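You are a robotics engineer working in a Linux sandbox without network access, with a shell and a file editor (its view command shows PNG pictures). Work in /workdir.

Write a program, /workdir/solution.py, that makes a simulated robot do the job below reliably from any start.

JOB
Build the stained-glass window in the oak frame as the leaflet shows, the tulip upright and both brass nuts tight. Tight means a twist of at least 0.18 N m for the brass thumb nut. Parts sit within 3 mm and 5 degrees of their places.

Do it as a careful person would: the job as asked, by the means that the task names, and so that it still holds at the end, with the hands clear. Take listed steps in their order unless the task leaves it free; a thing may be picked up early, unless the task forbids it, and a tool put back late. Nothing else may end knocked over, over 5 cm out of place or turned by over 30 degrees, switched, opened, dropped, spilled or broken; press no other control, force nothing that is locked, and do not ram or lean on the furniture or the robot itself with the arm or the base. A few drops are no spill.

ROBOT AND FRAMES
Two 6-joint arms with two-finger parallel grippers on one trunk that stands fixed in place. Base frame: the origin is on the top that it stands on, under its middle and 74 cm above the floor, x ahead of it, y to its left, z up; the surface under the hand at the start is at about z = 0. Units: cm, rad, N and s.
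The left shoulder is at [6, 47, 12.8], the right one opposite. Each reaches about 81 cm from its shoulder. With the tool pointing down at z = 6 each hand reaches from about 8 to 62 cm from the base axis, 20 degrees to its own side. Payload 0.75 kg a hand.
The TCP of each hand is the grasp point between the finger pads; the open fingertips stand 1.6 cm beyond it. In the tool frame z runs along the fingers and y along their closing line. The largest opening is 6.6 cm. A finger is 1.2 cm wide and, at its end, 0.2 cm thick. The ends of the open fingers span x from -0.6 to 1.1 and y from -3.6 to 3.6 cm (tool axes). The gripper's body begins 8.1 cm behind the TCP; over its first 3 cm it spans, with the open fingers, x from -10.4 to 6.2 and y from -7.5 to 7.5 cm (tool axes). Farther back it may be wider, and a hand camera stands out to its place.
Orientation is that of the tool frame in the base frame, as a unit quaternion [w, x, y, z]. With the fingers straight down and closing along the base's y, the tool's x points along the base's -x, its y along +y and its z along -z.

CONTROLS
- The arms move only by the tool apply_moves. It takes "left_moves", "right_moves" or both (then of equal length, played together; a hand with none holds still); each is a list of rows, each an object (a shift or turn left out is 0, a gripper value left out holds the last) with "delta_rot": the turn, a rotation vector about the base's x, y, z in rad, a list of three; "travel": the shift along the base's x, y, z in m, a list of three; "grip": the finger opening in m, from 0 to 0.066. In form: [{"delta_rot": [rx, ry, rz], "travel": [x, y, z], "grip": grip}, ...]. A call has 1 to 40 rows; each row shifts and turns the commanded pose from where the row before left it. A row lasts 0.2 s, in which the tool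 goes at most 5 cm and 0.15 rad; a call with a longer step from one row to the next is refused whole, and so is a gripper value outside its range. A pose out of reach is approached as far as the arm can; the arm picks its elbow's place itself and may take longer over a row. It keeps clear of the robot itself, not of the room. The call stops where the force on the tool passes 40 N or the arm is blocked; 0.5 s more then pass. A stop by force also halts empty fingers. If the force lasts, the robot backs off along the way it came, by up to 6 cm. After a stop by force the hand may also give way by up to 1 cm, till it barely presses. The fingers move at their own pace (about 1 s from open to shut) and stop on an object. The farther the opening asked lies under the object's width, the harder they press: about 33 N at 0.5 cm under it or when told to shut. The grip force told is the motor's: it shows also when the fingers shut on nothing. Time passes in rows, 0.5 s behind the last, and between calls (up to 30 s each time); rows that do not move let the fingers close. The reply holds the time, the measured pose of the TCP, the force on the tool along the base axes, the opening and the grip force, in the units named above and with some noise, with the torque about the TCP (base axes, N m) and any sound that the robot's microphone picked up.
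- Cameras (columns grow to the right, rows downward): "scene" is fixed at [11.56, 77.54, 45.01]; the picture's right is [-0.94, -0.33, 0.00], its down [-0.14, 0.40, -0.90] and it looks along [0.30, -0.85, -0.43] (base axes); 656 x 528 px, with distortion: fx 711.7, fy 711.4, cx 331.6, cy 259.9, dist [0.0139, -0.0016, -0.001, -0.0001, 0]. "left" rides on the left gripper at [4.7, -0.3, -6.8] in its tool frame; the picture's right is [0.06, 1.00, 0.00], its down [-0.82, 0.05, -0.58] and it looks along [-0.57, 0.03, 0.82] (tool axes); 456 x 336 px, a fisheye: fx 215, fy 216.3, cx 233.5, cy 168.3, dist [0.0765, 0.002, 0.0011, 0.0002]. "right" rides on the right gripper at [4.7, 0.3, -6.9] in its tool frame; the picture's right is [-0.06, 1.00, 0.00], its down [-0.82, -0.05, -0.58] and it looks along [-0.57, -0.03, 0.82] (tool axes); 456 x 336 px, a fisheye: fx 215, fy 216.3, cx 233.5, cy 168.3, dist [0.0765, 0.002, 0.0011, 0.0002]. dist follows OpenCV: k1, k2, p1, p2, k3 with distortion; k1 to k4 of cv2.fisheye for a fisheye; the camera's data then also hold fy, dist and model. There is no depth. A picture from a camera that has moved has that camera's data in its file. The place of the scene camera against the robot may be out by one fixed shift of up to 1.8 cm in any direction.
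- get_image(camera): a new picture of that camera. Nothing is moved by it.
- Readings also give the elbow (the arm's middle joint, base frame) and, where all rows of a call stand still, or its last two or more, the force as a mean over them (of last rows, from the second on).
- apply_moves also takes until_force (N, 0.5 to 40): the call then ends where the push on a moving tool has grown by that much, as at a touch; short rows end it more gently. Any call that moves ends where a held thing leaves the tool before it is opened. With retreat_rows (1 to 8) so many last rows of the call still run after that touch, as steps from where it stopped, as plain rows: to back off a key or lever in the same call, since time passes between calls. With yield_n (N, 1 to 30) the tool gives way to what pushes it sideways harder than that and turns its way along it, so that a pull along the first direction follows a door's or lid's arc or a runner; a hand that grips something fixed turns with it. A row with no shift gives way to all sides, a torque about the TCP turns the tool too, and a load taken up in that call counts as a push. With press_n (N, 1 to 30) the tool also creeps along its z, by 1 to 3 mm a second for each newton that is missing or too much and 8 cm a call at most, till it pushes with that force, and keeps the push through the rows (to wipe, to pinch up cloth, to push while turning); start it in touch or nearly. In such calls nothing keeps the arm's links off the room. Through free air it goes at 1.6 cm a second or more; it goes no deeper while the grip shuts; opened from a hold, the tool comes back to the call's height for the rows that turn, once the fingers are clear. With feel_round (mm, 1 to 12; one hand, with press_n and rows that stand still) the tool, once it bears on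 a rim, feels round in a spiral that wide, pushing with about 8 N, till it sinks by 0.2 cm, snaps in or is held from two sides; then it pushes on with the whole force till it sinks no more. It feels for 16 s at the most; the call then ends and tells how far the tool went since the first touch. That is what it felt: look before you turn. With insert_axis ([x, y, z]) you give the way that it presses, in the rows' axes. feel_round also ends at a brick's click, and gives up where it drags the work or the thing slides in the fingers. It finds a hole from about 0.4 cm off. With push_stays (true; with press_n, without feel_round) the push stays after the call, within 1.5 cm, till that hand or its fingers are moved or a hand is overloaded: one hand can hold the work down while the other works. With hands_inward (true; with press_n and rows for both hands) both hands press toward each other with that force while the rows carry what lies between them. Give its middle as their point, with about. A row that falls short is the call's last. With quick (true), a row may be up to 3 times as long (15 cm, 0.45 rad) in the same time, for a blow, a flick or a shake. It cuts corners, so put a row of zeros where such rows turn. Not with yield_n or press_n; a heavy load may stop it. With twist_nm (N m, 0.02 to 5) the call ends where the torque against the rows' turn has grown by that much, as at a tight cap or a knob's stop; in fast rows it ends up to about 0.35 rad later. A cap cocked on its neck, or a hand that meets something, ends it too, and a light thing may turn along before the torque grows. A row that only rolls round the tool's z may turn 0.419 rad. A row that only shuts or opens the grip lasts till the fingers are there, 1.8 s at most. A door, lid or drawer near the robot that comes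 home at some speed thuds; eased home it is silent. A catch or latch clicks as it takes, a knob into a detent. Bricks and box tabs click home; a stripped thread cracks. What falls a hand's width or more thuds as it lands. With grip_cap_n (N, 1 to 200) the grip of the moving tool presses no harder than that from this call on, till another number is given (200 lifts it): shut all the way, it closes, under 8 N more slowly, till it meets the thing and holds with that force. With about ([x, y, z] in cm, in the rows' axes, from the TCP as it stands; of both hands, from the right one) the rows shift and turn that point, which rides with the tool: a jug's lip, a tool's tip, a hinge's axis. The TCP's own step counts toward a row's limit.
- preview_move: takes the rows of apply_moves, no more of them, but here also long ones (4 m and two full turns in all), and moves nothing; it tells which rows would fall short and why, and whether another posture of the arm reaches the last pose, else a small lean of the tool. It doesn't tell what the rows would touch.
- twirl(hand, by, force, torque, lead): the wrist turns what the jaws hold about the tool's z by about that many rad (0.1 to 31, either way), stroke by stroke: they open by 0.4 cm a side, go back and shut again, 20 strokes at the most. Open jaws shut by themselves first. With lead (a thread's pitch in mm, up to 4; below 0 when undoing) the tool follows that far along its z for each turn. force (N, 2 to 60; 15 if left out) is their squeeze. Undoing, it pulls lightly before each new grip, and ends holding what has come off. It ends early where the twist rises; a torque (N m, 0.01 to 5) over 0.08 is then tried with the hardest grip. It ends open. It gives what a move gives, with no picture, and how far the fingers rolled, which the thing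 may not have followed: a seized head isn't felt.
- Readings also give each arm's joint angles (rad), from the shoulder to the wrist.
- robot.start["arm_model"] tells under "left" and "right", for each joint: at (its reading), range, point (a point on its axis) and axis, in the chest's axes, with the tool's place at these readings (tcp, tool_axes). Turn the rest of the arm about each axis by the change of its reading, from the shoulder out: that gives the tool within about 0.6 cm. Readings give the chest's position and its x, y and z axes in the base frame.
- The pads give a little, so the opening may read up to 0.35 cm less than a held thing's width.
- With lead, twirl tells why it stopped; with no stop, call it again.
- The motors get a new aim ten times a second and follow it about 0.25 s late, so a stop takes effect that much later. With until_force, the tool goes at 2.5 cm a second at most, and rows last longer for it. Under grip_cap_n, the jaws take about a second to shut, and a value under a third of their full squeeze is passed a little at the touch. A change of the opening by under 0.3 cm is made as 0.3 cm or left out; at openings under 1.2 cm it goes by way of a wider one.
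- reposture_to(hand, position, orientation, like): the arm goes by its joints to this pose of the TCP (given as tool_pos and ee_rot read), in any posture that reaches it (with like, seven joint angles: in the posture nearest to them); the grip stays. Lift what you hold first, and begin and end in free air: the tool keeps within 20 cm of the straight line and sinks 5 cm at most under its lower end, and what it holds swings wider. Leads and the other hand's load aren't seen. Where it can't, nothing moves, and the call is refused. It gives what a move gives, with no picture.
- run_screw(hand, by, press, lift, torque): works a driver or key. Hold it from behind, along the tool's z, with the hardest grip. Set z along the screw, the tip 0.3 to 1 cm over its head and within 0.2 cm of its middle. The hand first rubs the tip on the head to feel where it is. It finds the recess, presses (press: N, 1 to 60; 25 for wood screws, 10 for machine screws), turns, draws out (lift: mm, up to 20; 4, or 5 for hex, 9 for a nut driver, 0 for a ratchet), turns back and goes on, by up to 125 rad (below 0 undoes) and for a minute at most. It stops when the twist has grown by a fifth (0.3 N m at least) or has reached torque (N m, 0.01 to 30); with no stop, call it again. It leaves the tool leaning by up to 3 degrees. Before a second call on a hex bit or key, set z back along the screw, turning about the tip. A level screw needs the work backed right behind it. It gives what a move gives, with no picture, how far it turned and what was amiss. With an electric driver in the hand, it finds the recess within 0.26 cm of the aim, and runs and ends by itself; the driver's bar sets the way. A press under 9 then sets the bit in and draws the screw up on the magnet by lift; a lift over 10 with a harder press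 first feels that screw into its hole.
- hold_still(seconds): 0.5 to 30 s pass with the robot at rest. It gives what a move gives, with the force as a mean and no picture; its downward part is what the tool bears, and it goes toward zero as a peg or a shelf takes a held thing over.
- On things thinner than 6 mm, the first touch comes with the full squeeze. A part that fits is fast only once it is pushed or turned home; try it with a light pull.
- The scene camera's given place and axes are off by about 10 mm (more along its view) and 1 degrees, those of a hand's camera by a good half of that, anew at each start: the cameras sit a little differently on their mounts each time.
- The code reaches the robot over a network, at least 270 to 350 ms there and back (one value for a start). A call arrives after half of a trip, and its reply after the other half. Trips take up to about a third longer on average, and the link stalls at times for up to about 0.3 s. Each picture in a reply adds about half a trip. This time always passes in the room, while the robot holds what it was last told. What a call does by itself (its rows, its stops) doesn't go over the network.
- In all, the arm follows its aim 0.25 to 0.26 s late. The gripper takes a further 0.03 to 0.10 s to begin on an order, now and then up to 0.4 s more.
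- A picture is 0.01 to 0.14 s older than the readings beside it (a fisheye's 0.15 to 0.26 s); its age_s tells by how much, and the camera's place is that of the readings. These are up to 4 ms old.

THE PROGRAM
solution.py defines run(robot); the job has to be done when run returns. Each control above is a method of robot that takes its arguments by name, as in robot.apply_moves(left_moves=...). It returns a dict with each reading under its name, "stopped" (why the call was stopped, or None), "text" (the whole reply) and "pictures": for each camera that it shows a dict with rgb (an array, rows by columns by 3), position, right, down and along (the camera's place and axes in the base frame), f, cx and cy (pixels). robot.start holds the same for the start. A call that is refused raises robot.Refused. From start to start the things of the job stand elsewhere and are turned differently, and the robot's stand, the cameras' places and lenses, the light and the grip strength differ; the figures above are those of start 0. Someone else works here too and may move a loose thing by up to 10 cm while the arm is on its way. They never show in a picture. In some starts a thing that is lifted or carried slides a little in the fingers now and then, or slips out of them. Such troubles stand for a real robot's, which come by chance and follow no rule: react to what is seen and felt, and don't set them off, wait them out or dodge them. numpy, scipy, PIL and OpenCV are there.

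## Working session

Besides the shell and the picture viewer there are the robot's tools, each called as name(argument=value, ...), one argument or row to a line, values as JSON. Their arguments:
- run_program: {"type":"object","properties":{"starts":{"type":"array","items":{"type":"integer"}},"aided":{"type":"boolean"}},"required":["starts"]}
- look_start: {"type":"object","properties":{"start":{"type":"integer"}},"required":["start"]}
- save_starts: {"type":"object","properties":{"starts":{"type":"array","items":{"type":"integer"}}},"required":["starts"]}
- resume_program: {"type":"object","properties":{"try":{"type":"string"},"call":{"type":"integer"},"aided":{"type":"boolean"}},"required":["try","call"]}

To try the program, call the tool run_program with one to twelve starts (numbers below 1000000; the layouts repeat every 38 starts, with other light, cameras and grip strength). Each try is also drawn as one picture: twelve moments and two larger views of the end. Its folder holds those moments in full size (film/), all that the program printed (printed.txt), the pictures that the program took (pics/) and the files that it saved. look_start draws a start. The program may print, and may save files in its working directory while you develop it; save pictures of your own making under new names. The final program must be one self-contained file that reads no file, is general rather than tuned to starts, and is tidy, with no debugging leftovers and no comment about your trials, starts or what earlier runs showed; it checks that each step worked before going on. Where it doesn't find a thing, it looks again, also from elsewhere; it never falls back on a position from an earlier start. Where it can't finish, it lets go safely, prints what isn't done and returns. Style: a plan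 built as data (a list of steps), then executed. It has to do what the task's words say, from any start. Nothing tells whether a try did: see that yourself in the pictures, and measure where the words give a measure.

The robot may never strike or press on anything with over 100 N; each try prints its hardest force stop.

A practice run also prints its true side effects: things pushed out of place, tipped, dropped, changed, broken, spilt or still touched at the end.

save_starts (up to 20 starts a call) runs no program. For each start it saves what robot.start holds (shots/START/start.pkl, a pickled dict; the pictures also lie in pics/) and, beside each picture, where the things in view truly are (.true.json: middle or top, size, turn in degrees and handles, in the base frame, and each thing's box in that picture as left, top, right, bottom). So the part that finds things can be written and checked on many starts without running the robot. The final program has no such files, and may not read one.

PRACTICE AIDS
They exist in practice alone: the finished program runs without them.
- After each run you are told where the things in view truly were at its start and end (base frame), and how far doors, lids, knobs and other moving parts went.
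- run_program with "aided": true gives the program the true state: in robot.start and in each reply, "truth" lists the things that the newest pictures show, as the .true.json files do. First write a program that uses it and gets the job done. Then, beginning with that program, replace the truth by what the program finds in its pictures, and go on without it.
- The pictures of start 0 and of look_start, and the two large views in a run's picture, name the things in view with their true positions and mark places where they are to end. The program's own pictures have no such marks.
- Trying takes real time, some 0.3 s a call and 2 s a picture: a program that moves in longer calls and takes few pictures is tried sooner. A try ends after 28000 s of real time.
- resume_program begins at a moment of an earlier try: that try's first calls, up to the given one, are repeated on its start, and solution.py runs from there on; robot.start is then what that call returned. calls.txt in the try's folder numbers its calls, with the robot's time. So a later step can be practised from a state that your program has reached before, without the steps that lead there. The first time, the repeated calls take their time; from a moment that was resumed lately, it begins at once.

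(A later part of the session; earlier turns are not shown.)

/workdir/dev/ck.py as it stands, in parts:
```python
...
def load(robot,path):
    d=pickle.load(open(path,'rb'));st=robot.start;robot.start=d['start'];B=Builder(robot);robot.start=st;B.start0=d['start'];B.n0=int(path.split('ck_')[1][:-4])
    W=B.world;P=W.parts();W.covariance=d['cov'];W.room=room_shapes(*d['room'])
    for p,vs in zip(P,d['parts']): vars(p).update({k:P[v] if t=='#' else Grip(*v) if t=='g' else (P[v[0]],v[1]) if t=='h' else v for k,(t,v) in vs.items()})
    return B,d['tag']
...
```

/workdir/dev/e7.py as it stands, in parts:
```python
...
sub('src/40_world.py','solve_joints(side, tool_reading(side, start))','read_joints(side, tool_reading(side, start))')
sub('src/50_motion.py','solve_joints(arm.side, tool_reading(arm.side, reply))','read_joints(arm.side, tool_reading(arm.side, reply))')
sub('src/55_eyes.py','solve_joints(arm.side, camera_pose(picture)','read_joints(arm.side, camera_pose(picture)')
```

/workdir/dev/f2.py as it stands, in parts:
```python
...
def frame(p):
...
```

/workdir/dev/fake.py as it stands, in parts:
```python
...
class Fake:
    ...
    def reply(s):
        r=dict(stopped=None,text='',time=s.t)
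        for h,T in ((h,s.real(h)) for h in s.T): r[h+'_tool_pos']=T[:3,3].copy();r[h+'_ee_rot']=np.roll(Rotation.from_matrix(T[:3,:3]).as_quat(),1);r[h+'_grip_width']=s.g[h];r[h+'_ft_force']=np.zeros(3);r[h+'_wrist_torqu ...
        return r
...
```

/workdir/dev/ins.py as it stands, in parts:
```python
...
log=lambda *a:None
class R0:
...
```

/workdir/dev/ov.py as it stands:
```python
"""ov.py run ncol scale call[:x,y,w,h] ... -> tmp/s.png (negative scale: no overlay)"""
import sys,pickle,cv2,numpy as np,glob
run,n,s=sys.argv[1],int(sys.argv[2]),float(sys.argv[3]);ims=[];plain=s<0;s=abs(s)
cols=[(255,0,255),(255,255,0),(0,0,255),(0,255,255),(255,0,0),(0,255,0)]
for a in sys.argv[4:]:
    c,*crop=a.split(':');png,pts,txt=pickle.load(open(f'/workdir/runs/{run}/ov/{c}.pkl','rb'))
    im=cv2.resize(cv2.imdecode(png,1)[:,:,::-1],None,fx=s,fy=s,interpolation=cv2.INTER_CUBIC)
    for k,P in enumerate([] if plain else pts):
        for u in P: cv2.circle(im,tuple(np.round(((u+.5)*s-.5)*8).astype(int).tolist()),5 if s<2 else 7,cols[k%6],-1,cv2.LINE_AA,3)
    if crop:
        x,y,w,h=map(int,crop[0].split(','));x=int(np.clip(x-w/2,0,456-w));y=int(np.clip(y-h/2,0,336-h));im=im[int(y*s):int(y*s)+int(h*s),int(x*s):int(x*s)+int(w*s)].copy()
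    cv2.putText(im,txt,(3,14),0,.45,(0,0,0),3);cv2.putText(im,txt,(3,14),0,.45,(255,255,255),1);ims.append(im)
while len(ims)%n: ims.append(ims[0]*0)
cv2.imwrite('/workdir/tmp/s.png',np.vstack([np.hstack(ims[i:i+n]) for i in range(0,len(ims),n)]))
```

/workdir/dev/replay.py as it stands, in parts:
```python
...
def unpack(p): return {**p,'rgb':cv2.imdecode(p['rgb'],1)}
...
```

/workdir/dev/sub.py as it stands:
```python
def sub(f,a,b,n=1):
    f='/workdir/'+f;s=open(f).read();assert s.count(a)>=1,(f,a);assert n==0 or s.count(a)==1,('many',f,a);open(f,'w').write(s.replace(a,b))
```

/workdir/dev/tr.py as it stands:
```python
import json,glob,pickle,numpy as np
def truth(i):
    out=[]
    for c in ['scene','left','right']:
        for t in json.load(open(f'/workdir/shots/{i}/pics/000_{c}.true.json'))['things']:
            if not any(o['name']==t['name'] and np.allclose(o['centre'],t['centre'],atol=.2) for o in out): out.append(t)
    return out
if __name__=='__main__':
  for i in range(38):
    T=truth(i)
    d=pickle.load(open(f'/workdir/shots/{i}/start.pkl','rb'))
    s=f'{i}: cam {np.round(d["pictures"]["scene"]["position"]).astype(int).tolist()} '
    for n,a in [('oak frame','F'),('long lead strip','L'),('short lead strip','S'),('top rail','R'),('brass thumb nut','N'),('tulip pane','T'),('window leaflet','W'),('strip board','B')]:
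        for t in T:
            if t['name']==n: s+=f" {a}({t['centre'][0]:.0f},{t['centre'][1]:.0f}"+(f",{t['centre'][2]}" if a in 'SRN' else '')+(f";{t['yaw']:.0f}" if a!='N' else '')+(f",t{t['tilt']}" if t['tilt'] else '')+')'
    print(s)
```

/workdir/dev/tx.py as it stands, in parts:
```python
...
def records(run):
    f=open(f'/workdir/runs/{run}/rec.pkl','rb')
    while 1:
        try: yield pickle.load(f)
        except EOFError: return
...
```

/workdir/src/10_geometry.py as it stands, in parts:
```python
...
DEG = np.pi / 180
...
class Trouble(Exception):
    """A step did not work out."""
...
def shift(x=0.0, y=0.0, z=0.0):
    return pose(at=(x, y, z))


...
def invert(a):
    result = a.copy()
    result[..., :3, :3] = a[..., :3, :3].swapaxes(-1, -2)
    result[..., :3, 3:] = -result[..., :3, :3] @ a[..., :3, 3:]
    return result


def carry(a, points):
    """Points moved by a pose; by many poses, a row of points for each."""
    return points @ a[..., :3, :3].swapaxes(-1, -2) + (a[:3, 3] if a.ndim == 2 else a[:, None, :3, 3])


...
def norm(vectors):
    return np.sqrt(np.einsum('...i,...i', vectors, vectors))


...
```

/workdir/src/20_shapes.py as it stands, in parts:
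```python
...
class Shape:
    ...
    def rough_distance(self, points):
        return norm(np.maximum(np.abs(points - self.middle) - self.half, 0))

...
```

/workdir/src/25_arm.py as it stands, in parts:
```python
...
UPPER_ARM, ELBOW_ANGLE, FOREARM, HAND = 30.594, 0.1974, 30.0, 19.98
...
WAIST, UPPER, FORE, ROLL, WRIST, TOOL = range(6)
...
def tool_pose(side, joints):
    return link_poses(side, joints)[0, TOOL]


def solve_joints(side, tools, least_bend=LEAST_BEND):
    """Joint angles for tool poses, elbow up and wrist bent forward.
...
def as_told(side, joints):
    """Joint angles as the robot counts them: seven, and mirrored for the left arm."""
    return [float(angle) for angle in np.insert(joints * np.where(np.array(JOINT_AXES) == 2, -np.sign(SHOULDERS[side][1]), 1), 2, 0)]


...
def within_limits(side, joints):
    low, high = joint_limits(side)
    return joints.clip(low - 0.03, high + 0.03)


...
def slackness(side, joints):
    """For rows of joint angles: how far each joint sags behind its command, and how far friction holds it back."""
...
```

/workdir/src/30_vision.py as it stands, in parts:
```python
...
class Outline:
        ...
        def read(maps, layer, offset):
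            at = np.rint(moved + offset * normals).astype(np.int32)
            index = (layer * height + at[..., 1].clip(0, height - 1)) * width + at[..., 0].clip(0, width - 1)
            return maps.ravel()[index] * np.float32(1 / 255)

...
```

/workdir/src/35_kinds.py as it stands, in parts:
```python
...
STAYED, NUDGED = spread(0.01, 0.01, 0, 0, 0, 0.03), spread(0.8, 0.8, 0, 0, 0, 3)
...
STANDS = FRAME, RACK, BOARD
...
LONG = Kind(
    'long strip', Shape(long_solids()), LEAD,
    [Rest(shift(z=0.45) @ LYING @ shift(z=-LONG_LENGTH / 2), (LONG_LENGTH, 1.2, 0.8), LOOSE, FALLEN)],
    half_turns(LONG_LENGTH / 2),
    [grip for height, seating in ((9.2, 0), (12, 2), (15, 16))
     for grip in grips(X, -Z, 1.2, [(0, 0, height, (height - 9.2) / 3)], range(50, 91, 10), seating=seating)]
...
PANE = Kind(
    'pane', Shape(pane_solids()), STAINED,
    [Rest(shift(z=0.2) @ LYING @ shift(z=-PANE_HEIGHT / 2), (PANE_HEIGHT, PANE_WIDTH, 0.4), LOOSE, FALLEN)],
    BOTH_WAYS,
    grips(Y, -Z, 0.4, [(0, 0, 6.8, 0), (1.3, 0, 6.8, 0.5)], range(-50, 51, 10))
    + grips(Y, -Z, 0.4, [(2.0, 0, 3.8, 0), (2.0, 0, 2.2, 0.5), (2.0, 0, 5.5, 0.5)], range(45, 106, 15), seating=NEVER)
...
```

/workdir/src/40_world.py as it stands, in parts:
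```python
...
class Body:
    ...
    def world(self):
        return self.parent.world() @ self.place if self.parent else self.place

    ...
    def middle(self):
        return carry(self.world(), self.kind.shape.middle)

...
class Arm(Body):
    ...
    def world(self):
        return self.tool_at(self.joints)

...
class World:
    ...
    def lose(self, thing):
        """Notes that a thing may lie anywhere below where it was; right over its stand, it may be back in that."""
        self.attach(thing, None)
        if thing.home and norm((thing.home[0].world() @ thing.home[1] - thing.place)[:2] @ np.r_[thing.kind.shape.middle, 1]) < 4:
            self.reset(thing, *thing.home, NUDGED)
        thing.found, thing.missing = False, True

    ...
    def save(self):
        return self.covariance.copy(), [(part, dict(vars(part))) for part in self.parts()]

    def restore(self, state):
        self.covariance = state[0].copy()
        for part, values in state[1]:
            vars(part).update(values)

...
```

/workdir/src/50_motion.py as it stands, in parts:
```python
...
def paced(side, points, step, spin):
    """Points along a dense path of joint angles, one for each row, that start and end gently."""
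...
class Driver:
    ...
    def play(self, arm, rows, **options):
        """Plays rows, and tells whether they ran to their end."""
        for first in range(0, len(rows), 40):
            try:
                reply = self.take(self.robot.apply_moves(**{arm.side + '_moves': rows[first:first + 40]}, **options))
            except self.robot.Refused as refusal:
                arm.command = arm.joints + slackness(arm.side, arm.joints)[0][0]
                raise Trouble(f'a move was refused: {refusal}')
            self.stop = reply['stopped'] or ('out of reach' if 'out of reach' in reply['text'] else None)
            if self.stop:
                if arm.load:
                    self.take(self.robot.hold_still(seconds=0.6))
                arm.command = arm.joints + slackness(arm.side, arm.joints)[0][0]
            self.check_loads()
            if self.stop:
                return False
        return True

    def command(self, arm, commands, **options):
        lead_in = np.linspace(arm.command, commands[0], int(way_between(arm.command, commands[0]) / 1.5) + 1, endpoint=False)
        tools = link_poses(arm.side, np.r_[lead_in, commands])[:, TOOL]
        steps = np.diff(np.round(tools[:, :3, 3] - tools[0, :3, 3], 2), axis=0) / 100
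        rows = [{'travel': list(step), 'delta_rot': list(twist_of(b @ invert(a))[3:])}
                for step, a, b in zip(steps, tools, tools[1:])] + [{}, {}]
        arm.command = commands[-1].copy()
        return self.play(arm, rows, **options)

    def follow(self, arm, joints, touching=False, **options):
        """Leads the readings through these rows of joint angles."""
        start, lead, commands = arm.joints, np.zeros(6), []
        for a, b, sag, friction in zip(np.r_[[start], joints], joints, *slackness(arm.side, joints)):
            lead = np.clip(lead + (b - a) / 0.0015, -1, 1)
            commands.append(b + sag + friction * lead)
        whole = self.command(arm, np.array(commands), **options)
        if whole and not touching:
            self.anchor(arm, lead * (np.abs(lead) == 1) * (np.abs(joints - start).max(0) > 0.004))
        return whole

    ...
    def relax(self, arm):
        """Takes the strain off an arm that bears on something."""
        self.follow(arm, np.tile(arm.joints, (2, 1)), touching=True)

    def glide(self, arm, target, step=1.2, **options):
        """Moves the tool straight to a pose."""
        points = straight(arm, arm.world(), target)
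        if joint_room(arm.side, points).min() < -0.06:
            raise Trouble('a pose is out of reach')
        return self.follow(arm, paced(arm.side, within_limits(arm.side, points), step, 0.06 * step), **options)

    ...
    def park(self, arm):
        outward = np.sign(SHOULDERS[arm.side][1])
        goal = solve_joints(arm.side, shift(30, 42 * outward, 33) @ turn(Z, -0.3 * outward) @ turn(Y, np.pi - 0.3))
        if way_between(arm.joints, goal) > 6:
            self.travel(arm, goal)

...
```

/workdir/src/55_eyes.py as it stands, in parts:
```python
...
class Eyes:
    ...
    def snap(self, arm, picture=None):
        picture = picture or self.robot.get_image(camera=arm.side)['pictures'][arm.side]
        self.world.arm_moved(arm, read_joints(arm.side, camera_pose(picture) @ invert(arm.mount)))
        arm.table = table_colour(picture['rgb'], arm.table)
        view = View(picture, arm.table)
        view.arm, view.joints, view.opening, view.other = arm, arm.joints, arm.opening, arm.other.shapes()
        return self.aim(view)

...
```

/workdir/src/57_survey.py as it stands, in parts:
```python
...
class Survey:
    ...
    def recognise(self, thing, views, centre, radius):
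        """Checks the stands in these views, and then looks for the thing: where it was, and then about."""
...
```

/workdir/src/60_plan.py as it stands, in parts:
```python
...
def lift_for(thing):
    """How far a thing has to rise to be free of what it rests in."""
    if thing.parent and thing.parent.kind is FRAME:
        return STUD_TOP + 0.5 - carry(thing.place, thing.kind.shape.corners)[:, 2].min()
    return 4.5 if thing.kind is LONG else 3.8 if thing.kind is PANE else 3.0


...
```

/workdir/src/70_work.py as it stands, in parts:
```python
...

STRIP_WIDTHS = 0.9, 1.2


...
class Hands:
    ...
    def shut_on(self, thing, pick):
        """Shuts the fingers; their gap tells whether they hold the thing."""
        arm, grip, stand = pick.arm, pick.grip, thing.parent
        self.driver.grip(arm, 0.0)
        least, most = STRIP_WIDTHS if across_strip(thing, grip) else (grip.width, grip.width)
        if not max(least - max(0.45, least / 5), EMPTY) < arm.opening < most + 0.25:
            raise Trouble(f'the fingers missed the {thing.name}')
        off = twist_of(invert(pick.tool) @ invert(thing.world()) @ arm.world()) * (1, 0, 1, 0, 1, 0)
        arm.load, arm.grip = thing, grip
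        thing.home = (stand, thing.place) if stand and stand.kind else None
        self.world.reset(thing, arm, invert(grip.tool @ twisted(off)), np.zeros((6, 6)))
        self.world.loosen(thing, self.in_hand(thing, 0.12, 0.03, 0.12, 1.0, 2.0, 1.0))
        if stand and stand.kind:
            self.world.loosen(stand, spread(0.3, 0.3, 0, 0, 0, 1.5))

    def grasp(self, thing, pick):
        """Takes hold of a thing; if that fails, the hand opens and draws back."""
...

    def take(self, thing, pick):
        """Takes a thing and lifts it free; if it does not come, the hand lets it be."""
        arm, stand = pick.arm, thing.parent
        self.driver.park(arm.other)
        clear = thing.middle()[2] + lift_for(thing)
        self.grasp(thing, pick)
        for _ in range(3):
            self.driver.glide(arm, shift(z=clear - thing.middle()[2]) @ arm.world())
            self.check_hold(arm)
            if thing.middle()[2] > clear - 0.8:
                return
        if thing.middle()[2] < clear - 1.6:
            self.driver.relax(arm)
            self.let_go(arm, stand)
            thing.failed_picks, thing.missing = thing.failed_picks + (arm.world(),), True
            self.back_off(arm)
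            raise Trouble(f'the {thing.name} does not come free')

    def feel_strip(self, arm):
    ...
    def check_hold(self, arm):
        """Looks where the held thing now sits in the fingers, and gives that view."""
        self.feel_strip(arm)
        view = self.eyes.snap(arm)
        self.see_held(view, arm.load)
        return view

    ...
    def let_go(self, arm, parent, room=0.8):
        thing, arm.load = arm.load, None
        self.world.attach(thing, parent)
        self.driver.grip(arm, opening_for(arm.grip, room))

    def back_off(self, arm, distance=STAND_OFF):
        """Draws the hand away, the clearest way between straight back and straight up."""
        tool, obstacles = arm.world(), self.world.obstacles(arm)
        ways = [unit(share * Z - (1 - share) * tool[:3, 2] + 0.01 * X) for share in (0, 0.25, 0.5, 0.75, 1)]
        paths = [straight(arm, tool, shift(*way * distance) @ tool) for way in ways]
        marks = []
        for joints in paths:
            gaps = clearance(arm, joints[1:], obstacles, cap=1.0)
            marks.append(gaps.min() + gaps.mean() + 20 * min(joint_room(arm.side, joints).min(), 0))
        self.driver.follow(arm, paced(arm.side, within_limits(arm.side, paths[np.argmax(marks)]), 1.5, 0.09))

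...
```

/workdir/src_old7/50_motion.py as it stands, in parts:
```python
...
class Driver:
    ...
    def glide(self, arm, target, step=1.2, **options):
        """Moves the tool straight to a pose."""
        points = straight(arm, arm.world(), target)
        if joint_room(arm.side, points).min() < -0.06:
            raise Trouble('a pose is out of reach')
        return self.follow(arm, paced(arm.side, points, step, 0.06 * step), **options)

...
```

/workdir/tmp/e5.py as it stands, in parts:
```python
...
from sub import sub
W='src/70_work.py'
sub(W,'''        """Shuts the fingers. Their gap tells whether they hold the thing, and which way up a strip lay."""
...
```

```bash
cd /workdir; ls -t dev | head -60 | tr '\n' ' '; cat dev/surv.py | head -50; cat dev/replay.py | head -30
```

```text
lift.py e7.py a.py sl.py fk2.py h_7.py t.py surv2.py e6.py so.py lc.py pk.py ck.py fk.py NOTES.md passes.pkl hv3.py fz.py hv2.py hv.py sld.py lg.py fake.py h_6.py hard.py fr4.py ins.py obs.py insz.py insv.py sub.py insall.sh insr.py tx.py tq.py sm.py rec.py lay3.py lay2.py d8.py d12.py top.py d11.py d10.py d9.py d7.py worlds surv.py h_s.py h_5.py resume.txt h_4.py h_3.py h_2.py id5.py h_m.py id4.py id3.py id2.py id1.py """replays the recorded survey of a layout, compares with the truth, saves leaflet + room"""
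from replay import *
RUNS={}
for d in sorted(glob.glob('/workdir/runs/01[01478]_start*')): RUNS.setdefault(int(d.split('start')[1])%38,d.split('/')[-1])
def recorded(i):
    R=records(RUNS[i]);out=[R[0]]
    for n,k,r in R[1:]:
        if n=='apply_moves' and any('grip' in row for h in('left','right') for row in k.get(h+'_moves',[])) and len(out)>20: break
        out.append((n,k,r))
    return out
def all_truth(i,R):
    T=[]
    for t in [t for _,_,r in R for t in r.get('truth') or []]+truth(i):
        if not any(o['name']==t['name'] and np.allclose(o['centre'],t['centre'],atol=.3) for o in T): T.append(t)
    return T
def replayed(i):
    R=recorded(i);st=dict(R[0][2]);st['pictures']={c:unpack(p) for c,p in st['pictures'].items()}
    W=World(st);D=Driver(None,W);E=Eyes(None,W,D);S=Survey(W,D,E);A={a.side:a for a in W.arms};V=[E.snap(a,st['pictures'][a.side]) for a in W.arms]
    for name,k,r in R[1:]:
        if name=='get_image': V.append(E.snap(A[k['camera']],unpack(r['pictures'][k['camera']])))
        elif name=='apply_moves': D.take(r)
    for a in W.arms:
        for v in [v for v in V[2:] if v.arm is a][:3]: E.measure_fingers(v)
    return W,E,S,V,all_truth(i,R)
def errors(W,T):
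    s=''
    for th in W.things:
        n={'brass nut':'nut','short strip':'short','long strip':'long'}.get(th.name,th.name);c=[t for t in T if n in t['name']]
        if th.kind in(RACK,BOARD,LEAFLET): continue
        if not th.known(): s+=f' {n}:MISSING';continue
        if not c: s+=f' {n}:?';continue
        t=min(c,key=lambda t:norm(th.middle()-t['centre']));e=th.middle()-t['centre'];P=th.world();y=(np.arctan2(P[1,0],P[0,0])/DEG-t['yaw']+90)%180-90
        tilt=np.arccos(abs(P[2,2]))/DEG
        if norm(e)>1.2 or (th.kind is not NUT and abs(y)>6) or abs(tilt-t['tilt'])>15: s+=f' {n}@({t["centre"][0]:.0f},{t["centre"][1]:.0f}):{np.round(e,1)} y{y:.0f} t{tilt:.0f}/{t["tilt"]}'
    return s
if __name__=='__main__':
  for i in map(int,sys.argv[1:]):
    t0=time.process_time();W,E,S,V,T=replayed(i);ok=S.enter(V);L=S.leaflet.world()
    room=(W.room[1][0].bounds[1,1],W.room[2][0].bounds[0,0],W.room[3][0].bounds[0,1])
    pickle.dump(dict(leaflet=L if S.leaflet.found else None,room=room,truth=T,offsets=[a.offsets for a in W.arms]),open(f'/workdir/dev/worlds/{i}.pkl','wb'))
    print(i,ok,'%.0fs'%(time.process_time()-t0),'W(%.0f,%.0f;%.0f)'%(*L[:2,3],np.arctan2(L[1,0],L[0,0])/DEG),[(np.round(t['centre'][:2]),t['yaw']) for t in T if 'leaflet' in t['name']] or '',np.round(room),errors(W,T),flush=True)
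from core import *
from tr import truth
def records(run):
    out=[]
    with open(f'/workdir/runs/{run}/rec.pkl','rb') as f:
        while True:
            try: name,k,r=pickle.load(f)
            except Exception: return out
            out.append((name,k,r))
def unpack(p): return {**p,'rgb':cv2.imdecode(p['rgb'],1)}
def tp(t): return shift(*t['centre'][:2])@turn(Z,t['yaw']*DEG)
def survey_views(run,each=None):
    R=records(run);st=dict(R[0][2]);st['pictures']={c:unpack(p) for c,p in st['pictures'].items()}
    W=World(st);D=Driver(None,W);E=Eyes(None,W,D);V=[];A={a.side:a for a in W.arms}
    def got(v):
        V.append(v)
        if each: each(E,v)
    for a in W.arms: got(E.snap(a,st['pictures'][a.side]))
    for name,k,r in R[1:]:
        if name=='get_image': got(E.snap(A[k['camera']],unpack(r['pictures'][k['camera']])))
        else: D.take(r)
    return W,E,V
```

```bash
cd /workdir; cat > dev/e8.py <<'E'
from sub import sub
sub('src/50_motion.py',"""            self.stop = reply['stopped'] or ('out of reach' if 'out of reach' in reply['text'] else None)
""","""            self.stop = reply['stopped'] or ('out of reach' if 'out of reach' in reply['text'] else None)
            if reply[arm.side + '_joint angles'][3] < ELBOW_ANGLE:
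                self.stop = 'overstretched'
                self.refold(arm)
""")
sub('src/50_motion.py',"""    def command(self, arm, commands, **options):
""","""    def refold(self, arm):
        \"\"\"Brings an elbow that has passed through its stretch back to the side on which it works.\"\"\"
        joints = solve_joints(arm.side, tool_pose(arm.side, arm.joints), 0.2)
        joints[FORE] = max(joints[FORE], ELBOW_ANGLE + 0.2)
        tool = tool_pose(arm.side, joints + slackness(arm.side, joints)[0][0])
        quaternion = np.roll(Rotation.from_matrix(tool[:3, :3]).as_quat(), 1)
        with contextlib.suppress(self.robot.Refused):
            self.take(self.robot.reposture_to(hand=arm.side, position=tool[:3, 3].tolist(), orientation=quaternion.tolist(),
                                              like=as_told(arm.side, joints)))

    def command(self, arm, commands, **options):
""")
sub('src/50_motion.py',"""        start, lead, commands = arm.joints, np.zeros(6), []
""","""        start, joints, lead, commands = arm.joints, within_limits(arm.side, joints), np.zeros(6), []
""")
sub('src/50_motion.py',"paced(arm.side, within_limits(arm.side, points), step, 0.06 * step)","paced(arm.side, points, step, 0.06 * step)")
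sub('src/70_work.py',"paced(arm.side, within_limits(arm.side, paths[np.argmax(marks)]), 1.5, 0.09)","paced(arm.side, paths[np.argmax(marks)], 1.5, 0.09)")
sub('src/70_work.py',"< arm.opening < most + 0.25:","< arm.opening < most + 0.1:")
sub('src/70_work.py',"""    def take(self, thing, pick):
        \"\"\"Takes a thing and lifts it free; if it does not come, the hand lets it be.\"\"\"
        arm, stand = pick.arm, thing.parent
        self.driver.park(arm.other)
        clear = thing.middle()[2] + lift_for(thing)
        self.grasp(thing, pick)
        for _ in range(3):
            self.driver.glide(arm, shift(z=clear - thing.middle()[2]) @ arm.world())
            self.check_hold(arm)
            if thing.middle()[2] > clear - 0.8:
                return
        if thing.middle()[2] < clear - 1.6:
            self.driver.relax(arm)
            self.let_go(arm, stand)
            thing.failed_picks, thing.missing = thing.failed_picks + (arm.world(),), True
            self.back_off(arm)
            raise Trouble(f'the {thing.name} does not come free')
""","""    def stands_by(self, thing):
        corners = carry(thing.world(), thing.kind.shape.corners)
        return [stand for stand in self.world.things
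                if stand.kind in STANDS and stand.kind.shape.rough_distance(carry(invert(stand.world()), corners)).min() < 1]

    def comes_along(self, stand, thing, view):
        \"\"\"Whether a stand has come up with a thing: its weight has tilted a long strip, or it is not seen on the table.\"\"\"
        if thing.kind is LONG and thing.home and abs(thing.world()[2, 2]) < np.cos(WEDGED_TILT):
            return True
        seen = self.eyes.follow(view, stand, (STAYED, NUDGED))
        return thing.kind is not PANE and seen.amount > 80 and seen.quality < 0.2

    def take(self, thing, pick):
        \"\"\"Takes a thing and lifts it free; if it does not come, or not alone, the hand lets it be.\"\"\"
        arm, parent, stands = pick.arm, thing.parent, self.stands_by(thing)
        self.driver.park(arm.other)
        clear = thing.middle()[2] + lift_for(thing)
        self.grasp(thing, pick)
        low = arm.world()
        for _ in range(3):
            self.driver.glide(arm, shift(z=clear - thing.middle()[2]) @ arm.world())
            view = self.check_hold(arm)
            if any(self.comes_along(stand, thing, view) for stand in stands):
                self.driver.glide(arm, low, 0.6)
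                break
            if thing.middle()[2] > clear - 0.8:
                return
        if thing.middle()[2] < clear - 1.6:
            self.driver.relax(arm)
            self.let_go(arm, parent)
            thing.failed_picks += (arm.world(),)
            self.back_off(arm)
            self.world.lose(thing)
            raise Trouble(f'the {thing.name} does not come free')
""")
sub('src/70_work.py',"STRIP_WIDTHS = 0.9, 1.2\n","STRIP_WIDTHS, WEDGED_TILT = (0.9, 1.2), 5 * DEG\n")
E
PYTHONPATH=dev python3 dev/e8.py; cat src/10_geometry.py | head -30
```

```text
"""Builds the stained-glass window with two arms and their hand cameras.

Every thing is a model of convex solids whose edges are fitted to the pictures. One Kalman filter
keeps the things' poses together with the arms' own errors, so that a held part is known against
the frame far better than the readings tell. Units are cm, rad and N; a pose is a 4 x 4 matrix and
a twist is (shift, rotation vector).
"""
import contextlib
import functools
import itertools
from collections import namedtuple

import cv2
import numpy as np
from scipy.linalg import block_diag
from scipy.optimize import linear_sum_assignment
from scipy.spatial import ConvexHull
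from scipy.spatial.transform import Rotation

cv2.setNumThreads(1)
RANDOM = np.random.default_rng(1)
DEG = np.pi / 180
X, Y, Z = np.eye(3)


class Trouble(Exception):
    """A step did not work out."""


# ---------------------------------------------------------------- geometry
```

```bash
cd /workdir; cat > dev/e9.py <<'E'
from sub import sub
sub('src/70_work.py',"""        if thing.kind is LONG and thing.home and abs(thing.world()[2, 2]) < np.cos(WEDGED_TILT):
            return True
        seen = self.eyes.follow(view, stand, (STAYED, NUDGED))
        return thing.kind is not PANE and seen.amount > 80 and seen.quality < 0.2
""","""        if thing.home:
            return thing.kind is LONG and abs(thing.world()[2, 2]) < np.cos(WEDGED_TILT)
        seen = self.eyes.follow(view, stand, (STAYED, NUDGED))
        return seen.amount > 80 and seen.quality < 0.2
""")
E
PYTHONPATH=dev python3 dev/e9.py
cat > dev/se.py <<'E'
"""se.py runglob: replays recorded searches for strips, nuts and rails; prints the candidates"""
from ins import *
from multiprocessing import Pool
def job(d):
    run=os.path.basename(d);R=None;ck=None;out=[];cur=None;cnt=0
    for l in open(d+'/log.txt').read().split('\n'):
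        m=re.match(r"CK (\d+) ",l)
        if m: ck=int(m[1])
        m=re.match(r" SEARCH (\d+) (.*) \[([^\]]*)\]",l)
        if m: cur=(ck,int(m[1]),m[2],np.array(m[3].split(),float))
        m=re.match(r" found (\d+)",l)
        if m and cur and cur[0]==cur[1] and 'pane' not in cur[2] and 'frame' not in cur[2] and cnt<4:
            cnt+=1;R=R or records(run)
            if R[0][2].get('time',0)>0: return ''
            try: B,_=load(R0(None),f'{d}/ck_{cur[0]}.pkl')
            except Exception as e: return ''
            W,E,D,S=B.world,B.eyes,B.driver,B.survey;A={a.side:a for a in W.arms}
            t=min((t for t in W.things if t.name==cur[2]),key=lambda t:norm(t.middle()-cur[3]));V=[];T=[]
            for n,k,r in R[cur[1]+1:int(m[1])+1]:
                if n=='get_image': V.append(E.snap(A[k['camera']],unpack(r['pictures'][k['camera']])));T+=[x for x in r.get('truth') or [] if cur[2].split()[0] in x['name'] and cur[2].split()[1] in x['name']]
                else: D.take(r)
            if len(V)>4: V=V[4:][-11:]
            radius=13 if len(V)<3 else 20 if len(V)<5 else np.inf
            rows=[];c=E.candidates;su=E.suppose;marks={}
            def cand(kind,*a):
                for x in c(kind,*a): marks[id(x[1])]=x[0];yield x
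            def supp(th,place,*a):
                q,st=su(th,place,*a)
                if th is t and st:
                    b=W.save();W.restore(st);mid=t.middle();loc=carry(invert(B.frame.world()),mid);W.restore(b)
                    e=min([norm(mid-x['centre']) for x in T] or [99])
                    rows.append('      %s mark %.2f q %.2f sum %.2f err %.1f frame %s'%('REAL ' if e<1.5 else 'ghost',marks.get(id(place),np.nan),q,marks.get(id(place),np.nan)+q/2,e,loc))
                return q,st
            E.candidates,E.suppose=cand,supp
            ok=S.recognise(t,V,cur[3]*(1,1,0),radius);e=min([norm(t.middle()-x['centre']) for x in T] or [99])
            out+=['%s %d %s views %d ok %s err %.1f'%(run,cur[1],cur[2],len(V),ok,e)]+rows
        if m: cur=None
    return '\n'.join(out)
if __name__=='__main__':
    for s in Pool(2).imap(job,sorted(sum((glob.glob('/workdir/runs/'+g+'*') for g in sys.argv[1].split(',')),[]))):
        if s: print(s,flush=True)
E
cd dev; time python3 se.py 026,025,024,023 > ../tmp/se.txt 2>&1; grep -c . ../tmp/se.txt; grep -v "nan" ../tmp/se.txt | cut -c1-110 | head -190
```

```text
151
023_start536 40 brass nut views 2 ok True err 0.5
      REAL  mark 1.24 q 0.78 sum 1.63 err 0.5 frame [-13.17  13.61   1.61]
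023_start536 76 top rail views 2 ok True err 0.8
      REAL  mark 1.27 q 0.79 sum 1.66 err 0.8 frame [-44.1    8.17   1.43]
023_start536 113 short strip views 2 ok True err 0.5
      REAL  mark 1.13 q 0.53 sum 1.39 err 0.5 frame [ -7.43 -13.95   0.6 ]
023_start539 39 brass nut views 2 ok True err 0.2
      REAL  mark 1.24 q 0.80 sum 1.65 err 0.2 frame [ 8.01 13.27  1.66]
023_start539 77 top rail views 2 ok True err 0.4
      REAL  mark 1.37 q 0.70 sum 1.72 err 0.4 frame [-22.49  32.55   1.56]
023_start544 37 short strip views 2 ok True err 0.3
      REAL  mark 1.26 q 0.50 sum 1.51 err 0.3 frame [ -8.19 -11.79   0.53]
023_start544 102 brass nut views 2 ok True err 99.0
      ghost mark 1.26 q 0.82 sum 1.66 err 99.0 frame [-10.67 -10.42   1.43]
023_start544 139 top rail views 2 ok True err 99.0
      ghost mark 1.39 q 0.78 sum 1.78 err 99.0 frame [  0.14 -49.98   1.12]
023_start546 39 brass nut views 2 ok False err 25.1
023_start546 78 short strip views 2 ok True err 0.6
      REAL  mark 1.32 q 0.55 sum 1.59 err 0.6 frame [ -1.22 -52.8    0.41]
023_start546 138 top rail views 2 ok True err 0.4
      REAL  mark 1.40 q 0.80 sum 1.80 err 0.4 frame [  9.4  -29.8    1.05]
023_start546 157 top rail views 2 ok True err 0.3
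      REAL  mark 1.25 q 0.77 sum 1.63 err 0.3 frame [ 17.98 -20.61   0.74]
023_start553 39 short strip views 4 ok True err 0.3
      REAL  mark 1.06 q 0.45 sum 1.28 err 0.3 frame [31.31  8.93  0.39]
      ghost mark 1.05 q 0.46 sum 1.28 err 10.8 frame [ 9.37 -5.28  0.66]
023_start553 101 brass nut views 2 ok True err 0.4
      REAL  mark 1.08 q 0.69 sum 1.43 err 0.4 frame [19.43  1.99  0.99]
023_start554 40 brass nut views 2 ok True err 0.5
      REAL  mark 0.97 q 0.64 sum 1.29 err 0.5 frame [11.8  -3.48  4.8 ]
023_start559 41 short strip views 2 ok True err 0.2
      REAL  mark 1.21 q 0.63 sum 1.53 err 0.2 frame [-23.05  10.72   0.64]
023_start559 53 short strip views 2 ok True err 0.2
023_start559 133 brass nut views 2 ok True err 0.4
      REAL  mark 1.08 q 0.49 sum 1.32 err 0.4 frame [22.26 -3.34  0.95]
023_start562 41 short strip views 2 ok True err 0.3
      REAL  mark 1.29 q 0.38 sum 1.48 err 0.3 frame [-42.04  -8.35   0.5 ]
023_start562 58 short strip views 2 ok True err 0.4
      REAL  mark 1.07 q 0.50 sum 1.32 err 0.4 frame [-36.87  -9.61   0.59]
023_start562 72 short strip views 2 ok True err 0.3
      REAL  mark 1.23 q 0.59 sum 1.52 err 0.3 frame [-36.75 -10.05   0.41]
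023_start562 85 short strip views 2 ok True err 0.3
      REAL  mark 1.24 q 0.46 sum 1.47 err 0.3 frame [-36.72 -10.14   0.61]
023_start564 39 brass nut views 2 ok True err 0.4
      REAL  mark 1.09 q 0.59 sum 1.38 err 0.4 frame [ 10.66 -20.98   1.12]
023_start566 40 brass nut views 2 ok True err 0.4
      REAL  mark 1.06 q 0.63 sum 1.38 err 0.4 frame [-42.97  -9.64   1.15]
023_start567 41 brass nut views 2 ok True err 0.8
      REAL  mark 1.29 q 0.79 sum 1.69 err 0.8 frame [ 17.25 -34.51   1.62]
023_start567 78 short strip views 2 ok True err 0.8
      REAL  mark 1.27 q 0.59 sum 1.57 err 0.8 frame [  5.51 -38.05   0.59]
023_start567 116 top rail views 2 ok True err 0.7
      REAL  mark 1.08 q 0.79 sum 1.48 err 0.7 frame [ -2.28 -19.03   2.62]
023_start568 41 short strip views 2 ok True err 0.4
      REAL  mark 1.32 q 0.64 sum 1.64 err 0.4 frame [-14.63  27.22   1.26]
023_start568 95 brass nut views 2 ok True err 99.0
      ghost mark 0.87 q 0.70 sum 1.22 err 99.0 frame [-25.43  20.46   1.82]
025_start609 69 long strip views 2 ok True err 1.4
      REAL  mark 1.25 q 0.71 sum 1.60 err 1.4 frame [-20.92 -19.3    0.48]
025_start616 38 long strip views 2 ok True err 0.7
      REAL  mark 1.15 q 0.80 sum 1.55 err 0.7 frame [ -4.91 -26.8    0.37]
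025_start616 242 short strip views 2 ok True err 0.6
      REAL  mark 1.25 q 0.57 sum 1.53 err 0.6 frame [  5.55 -24.01   0.54]
025_start618 91 long strip views 2 ok True err 0.5
      REAL  mark 1.21 q 0.70 sum 1.56 err 0.5 frame [-19.58  -8.4    3.89]
025_start618 367 short strip views 2 ok True err 0.2
025_start623 309 short strip views 2 ok True err 0.2
      REAL  mark 1.27 q 0.57 sum 1.56 err 0.2 frame [-13.58 -17.32   0.56]
025_start624 402 short strip views 2 ok True err 0.3
      REAL  mark 1.09 q 0.54 sum 1.36 err 0.3 frame [-24.47  -2.32   0.65]
025_start624 419 short strip views 2 ok True err 0.3
      REAL  mark 1.09 q 0.57 sum 1.38 err 0.3 frame [-25.45  -2.45   0.53]
025_start624 489 short strip views 2 ok True err 0.1
      REAL  mark 1.15 q 0.48 sum 1.39 err 0.1 frame [-25.78  -2.56   0.52]
025_start628 670 brass nut views 2 ok True err 0.3
      REAL  mark 1.24 q 0.75 sum 1.61 err 0.3 frame [ 3.4  14.82  1.55]
025_start632 346 short strip views 2 ok True err 0.4
      REAL  mark 1.19 q 0.54 sum 1.46 err 0.4 frame [-6.02 23.39  1.49]
025_start633 476 short strip views 2 ok True err 0.1
      REAL  mark 1.16 q 0.47 sum 1.39 err 0.1 frame [ -2.17 -14.41   0.57]
      ghost mark 1.15 q 0.37 sum 1.34 err 12.6 frame [ 6.99 -5.51  0.5 ]
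      ghost mark 1.11 q 0.35 sum 1.28 err 10.4 frame [ 3.4  -5.56  0.55]
      ghost mark 1.08 q 0.37 sum 1.27 err 8.8 frame [-1.45 -5.56  0.58]
025_start633 487 short strip views 2 ok True err 0.1
      REAL  mark 1.21 q 0.52 sum 1.47 err 0.1 frame [ -2.06 -14.31   0.56]
025_start633 496 short strip views 2 ok True err 12.1
      REAL  mark 1.18 q 0.37 sum 1.36 err 0.1 frame [ -2.22 -14.3    0.54]
      ghost mark 1.14 q 0.49 sum 1.38 err 12.1 frame [ 6.07 -5.53  0.5 ]
      ghost mark 1.12 q 0.47 sum 1.36 err 10.1 frame [ 2.83 -5.5   0.54]
      ghost mark 1.12 q 0.49 sum 1.36 err 8.9 frame [-0.78 -5.45  0.56]
025_start633 507 short strip views 2 ok True err 0.3
      REAL  mark 1.22 q 0.48 sum 1.46 err 0.3 frame [ -2.19 -14.53   0.56]
026_start650 90 long strip views 2 ok True err 0.6
026_start661 327 short strip views 2 ok True err 0.2
      REAL  mark 1.13 q 0.51 sum 1.38 err 0.2 frame [-12.23  24.45   0.55]
026_start662 38 long strip views 2 ok True err 14.6
      ghost mark 1.10 q 0.57 sum 1.39 err 14.6 frame [ 4.08 -5.44  0.66]
026_start662 48 long strip views 2 ok True err 2.7
026_start662 58 long strip views 3 ok True err 1.9
026_start662 419 long strip views 2 ok True err 12.6
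026_start667 637 short strip views 2 ok True err 0.1
      REAL  mark 1.23 q 0.53 sum 1.49 err 0.1 frame [ 3.06 17.15  0.56]
026_start674 37 long strip views 2 ok True err 0.2
026_start678 573 short strip views 2 ok True err 12.2
      ghost mark 1.03 q 0.46 sum 1.26 err 12.2 frame [-8.41 -5.26  0.57]
      ghost mark 1.01 q 0.47 sum 1.25 err 12.3 frame [-3.84 -5.27  0.55]
      ghost mark 1.00 q 0.43 sum 1.21 err 12.6 frame [-9.65 -5.23  0.47]
      ghost mark 0.93 q 0.50 sum 1.18 err 12.1 frame [-1.26 -5.21  0.57]
026_start678 579 short strip views 2 ok True err 12.3
      ghost mark 1.05 q 0.42 sum 1.26 err 12.3 frame [ 2.6  -5.28  0.53]
      ghost mark 1.03 q 0.40 sum 1.23 err 12.4 frame [-9.16 -5.35  0.48]
      ghost mark 1.03 q 0.40 sum 1.23 err 12.0 frame [-0.17 -5.27  0.58]
      ghost mark 1.02 q 0.43 sum 1.23 err 13.7 frame [ 6.64 -5.29  0.63]
026_start678 583 short strip views 2 ok True err 12.2
      ghost mark 1.01 q 0.37 sum 1.20 err 12.1 frame [-5.26 -5.33  0.56]
      ghost mark 1.01 q 0.47 sum 1.24 err 12.2 frame [-2.4  -5.28  0.56]
      ghost mark 1.00 q 0.38 sum 1.19 err 15.2 frame [ 9.37 -5.32  0.57]
      ghost mark 0.99 q 0.46 sum 1.22 err 12.3 frame [ 2.83 -5.24  0.54]
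026_start678 587 short strip views 2 ok True err 14.7
      ghost mark 1.04 q 0.34 sum 1.20 err 12.2 frame [-8.49 -5.32  0.59]
      ghost mark 1.02 q 0.38 sum 1.21 err 14.7 frame [ 8.55 -5.28  0.58]
      ghost mark 0.99 q 0.38 sum 1.18 err 13.5 frame [ 6.25 -5.27  0.63]
      ghost mark 0.99 q 0.38 sum 1.18 err 12.4 frame [ 3.28 -5.23  0.59]
026_start680 558 top rail views 2 ok True err 6.7
      ghost mark 1.09 q 0.44 sum 1.31 err 6.7 frame [-31.52   0.54   1.82]
026_start680 568 top rail views 2 ok True err 0.9
      REAL  mark 1.13 q 0.53 sum 1.39 err 0.9 frame [-27.33   6.48   1.31]
026_start680 725 brass nut views 9 ok True err 0.2
      REAL  mark 1.23 q 0.66 sum 1.56 err 0.2 frame [-46.11 -11.86   1.03]
026_start682 621 brass nut views 2 ok True err 0.4
      REAL  mark 1.24 q 0.75 sum 1.62 err 0.4 frame [-26.89  33.77   1.68]
real	1m21.657s
user	2m29.739s
sys	0m3.324s
```

```bash
cd /workdir/dev; python3 ov.py 026_start678 2 2 579 583 615 587; grep -n "def frame_solids" -A22 ../src/20_shapes.py
```

```text
114:def frame_solids():
115-    """The oak frame: x runs along the window, y across it."""
116-    base, post = (0.53, BASE_TOP), (BASE_TOP, POST_TOP)
117-    half = [box((SOCKET_U + 0.63, 13.03), 0.46, base, OAK), box((9.53, 11.43), 1.075, post, OAK),
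118-            *mirrored([box((9.1, 9.53), (0.27, 1.075), post, OAK)], Y),
119-            lathe([(0.275, POST_TOP), (0.275, STUD_TOP - 0.15), (0.15, STUD_TOP)], BRASS, STUD_U, 12)]
120-    return [box(13.5, 4.8, (0, base[0]), BLACK), box(SOCKET_U - 0.63, 0.46, base, OAK),
121-            *mirrored([box(13.03, (0.46, 4.3), base, OAK)], Y), *mirrored(half, X)]
122-
123-
124-def long_solids():
125-    """A long strip, from its foot up; the grooves open along x."""
126-    return [box(WEB / 2, 0.3, (0, LONG_LENGTH), LEAD), *mirrored([box(0.6, (0.3, 0.45), (0, LONG_LENGTH), LEAD)], Y)]
127-
128-
129-def short_solids():
130-    """A short strip about its middle, along x; the grooves open along z."""
131-    return [box(2.51, 0.3, HEART / 2, LEAD), *mirrored([box(2.51, (0.3, 0.45), 0.6, LEAD)], Y),
132-            *mirrored([box((2.51, 3.0), 0.185, HEART / 2, LEAD)], X)]
133-
134-
135-def pane_solids():
136-    return [box(PANE_WIDTH / 2, 0.2, (0, PANE_HEIGHT), GLASS, ANY)]
```

View /workdir/tmp/s.png

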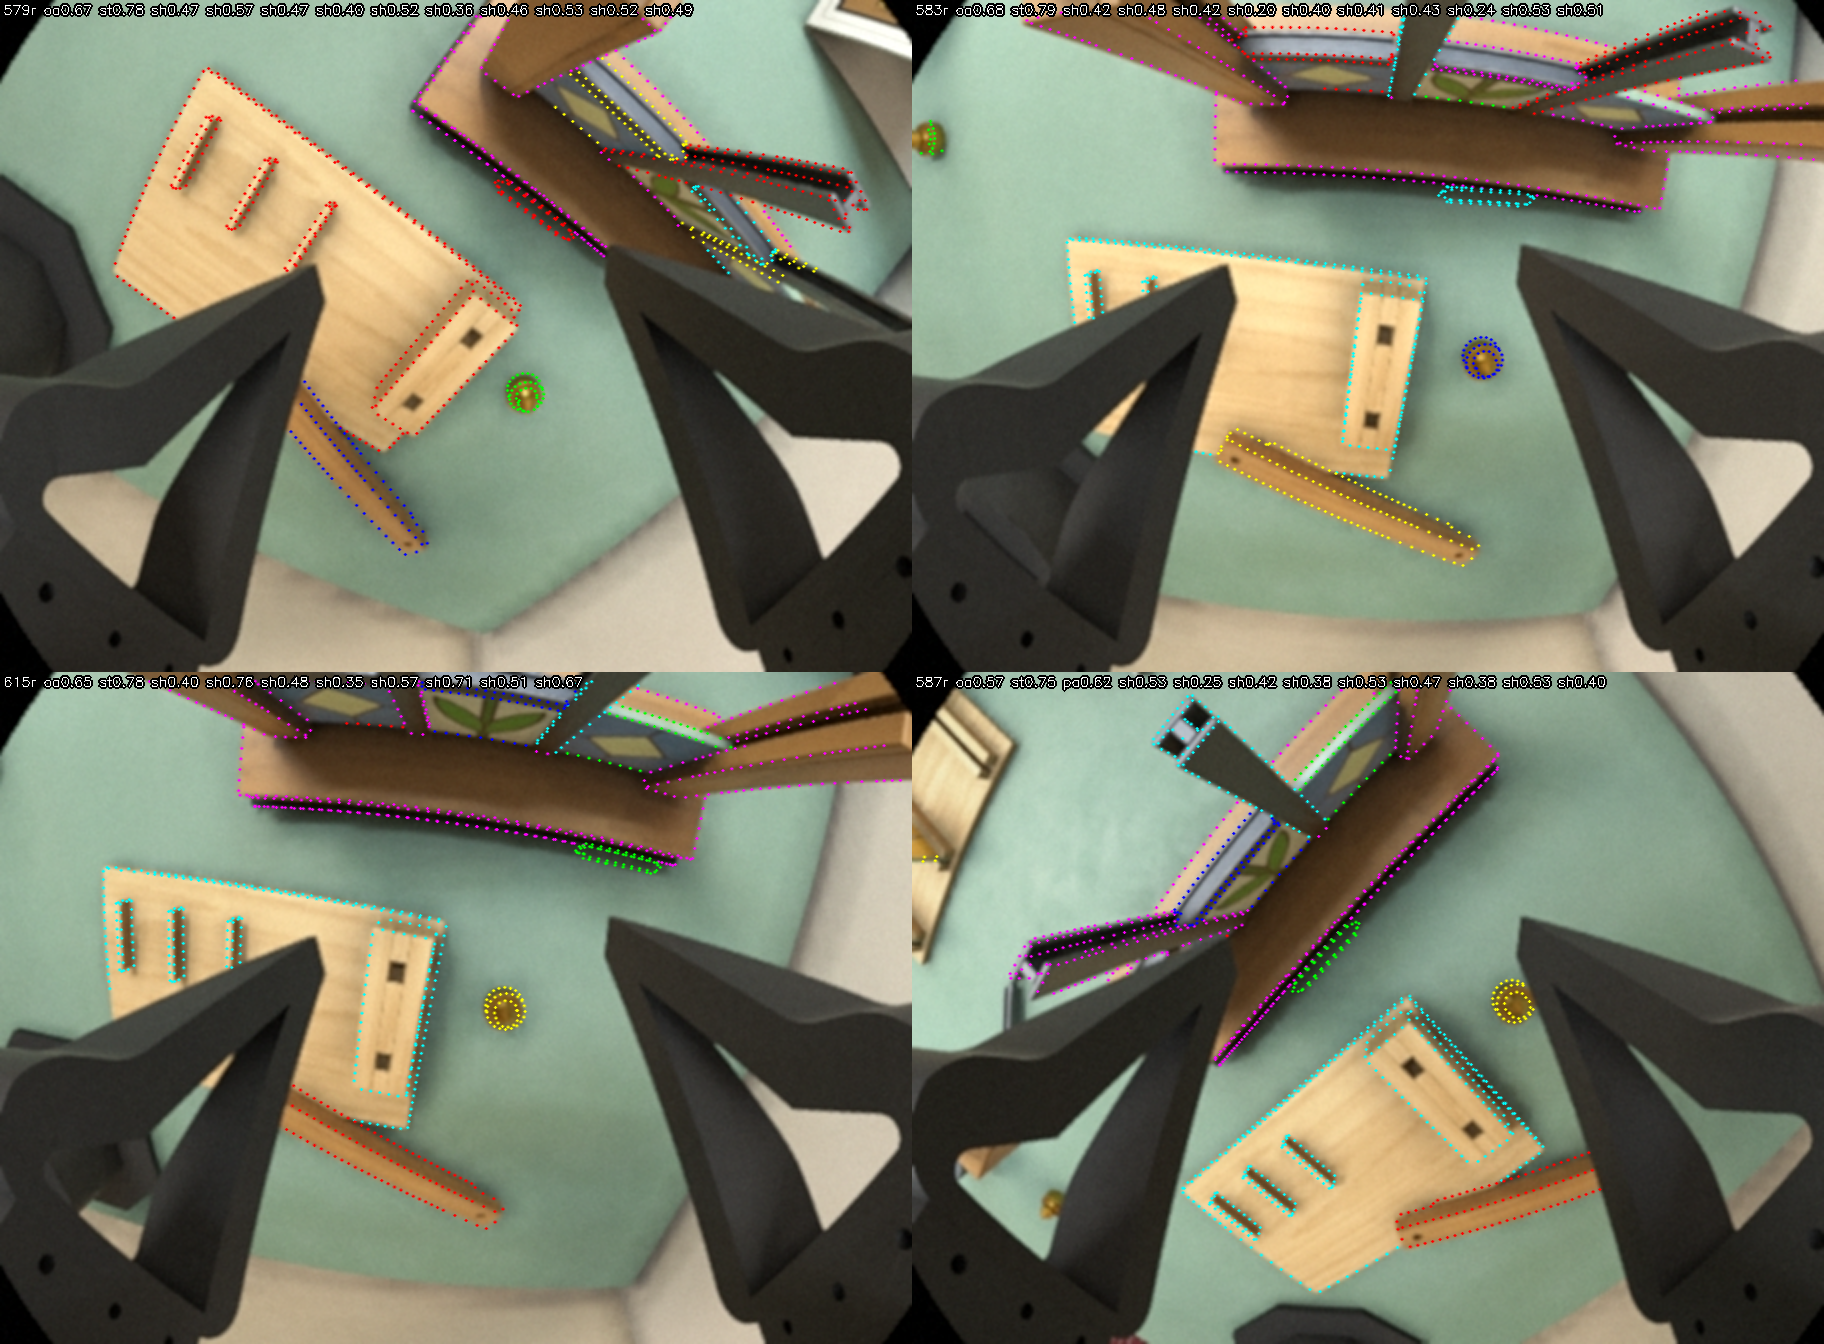

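```bash
cd /workdir; grep -n "def rough_distance" -A6 src/20_shapes.py; sed -n 1,60p src/30_vision.py
```

```text
66:    def rough_distance(self, points):
67-        return norm(np.maximum(np.abs(points - self.middle) - self.half, 0))
68-
69-    def distance(self, points):
70-        """How far points lie outside it; near an edge somewhat less than that."""
71-        heights = self.planes[:, :3] @ points.T.astype(np.float32) + self.planes[:, 3:]
72-        return np.min([part.max(0) for part in np.split(heights, self.first[1:])], 0)


# ---------------------------------------------------------------- pictures

# Material, then mean and deviation of (log red/green, log blue/green, log green) against the table's.
COLOURS = (
    (TABLE, (0.00, 0.00, 0.00), (0.035, 0.045, 0.25)),
    (TABLE, (0.02, -0.03, -0.45), (0.04, 0.06, 0.25)),
    (OAK, (0.37, -0.22, 0.05), (0.06, 0.09, 0.22)),
    (OAK, (0.47, -0.38, -0.35), (0.06, 0.10, 0.28)),
    (OAK, (0.58, -0.52, -0.90), (0.08, 0.13, 0.35)),
    (PLY, (0.25, -0.08, 0.22), (0.05, 0.07, 0.18)),
    (PLY, (0.35, -0.20, -0.10), (0.06, 0.09, 0.25)),
    (PLY, (0.48, -0.38, -0.65), (0.08, 0.12, 0.30)),
    (LEAD, (0.13, 0.11, -0.45), (0.05, 0.06, 0.28)),
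    (LEAD, (0.08, 0.03, -1.05), (0.06, 0.07, 0.30)),
    (LEAD, (0.23, -0.02, -0.85), (0.07, 0.08, 0.32)),
    (BRASS, (0.40, -0.75, -0.30), (0.10, 0.20, 0.40)),
    (BRASS, (0.20, -0.70, -0.55), (0.08, 0.24, 0.35)),
    (BRASS, (0.20, -0.35, 0.30), (0.07, 0.14, 0.18)),
    (BLACK, (0.15, 0.05, -1.45), (0.07, 0.09, 0.42)),
    (PAPER, (0.15, 0.06, 0.28), (0.045, 0.055, 0.22)),
    (GLASS, (0.04, 0.02, 0.12), (0.055, 0.06, 0.28)),
)
CLIPPED, GLARING = 250, np.array([-0.12, -0.12, 5.8])
COLOUR_LOW, COLOUR_STEP, COLOUR_BINS = np.array([-0.3, -1.4, -2.4]), np.array([0.02, 0.03, 0.1]), (56, 60, 32)


def colour_table():
    """How well each colour suits each material, from 0 to 255."""
    grid = np.indices(COLOUR_BINS).reshape(3, -1).T * COLOUR_STEP + COLOUR_LOW
    table = np.zeros((ANY + 1, len(grid)), np.float32)
    table[ANY] = 0.6
    for material, mean, deviation in COLOURS:
        table[material] = np.maximum(table[material], 1 / (1 + (norm((grid - mean) / deviation) / 2.3) ** 6))
    table[STAINED] = 1 - table[TABLE]
    return (255 * table).astype(np.uint8)


SUITS = colour_table()


def log_colours(rgb):
    level = np.log(cv2.GaussianBlur(rgb.astype(np.float32), (0, 0), 0.7) + 10)
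    return np.dstack([level[..., 0] - level[..., 1], level[..., 2] - level[..., 1], level[..., 1]])


def table_colour(rgb, known=None):
    """The table's colour in a picture: the greenest colour that is common there, unless the camera is overexposed."""
    if known is GLARING or known is None and np.mean(rgb.min(2) >= CLIPPED) > 0.3:
        return GLARING
    colours = log_colours(rgb)[::3, ::3].reshape(-1, 3)
    colours = colours[colours[:, 2] > 4.3]
    centre = known
    if known is None:
        centre = np.median(colours[colours[:, 0] <= np.percentile(colours[:, 0], 30)], 0)
    for _ in range(3):
        near = colours[norm((colours - centre) / (0.06, 0.09, 0.7)) < 1]
        if len(near) < 500:
            break
```

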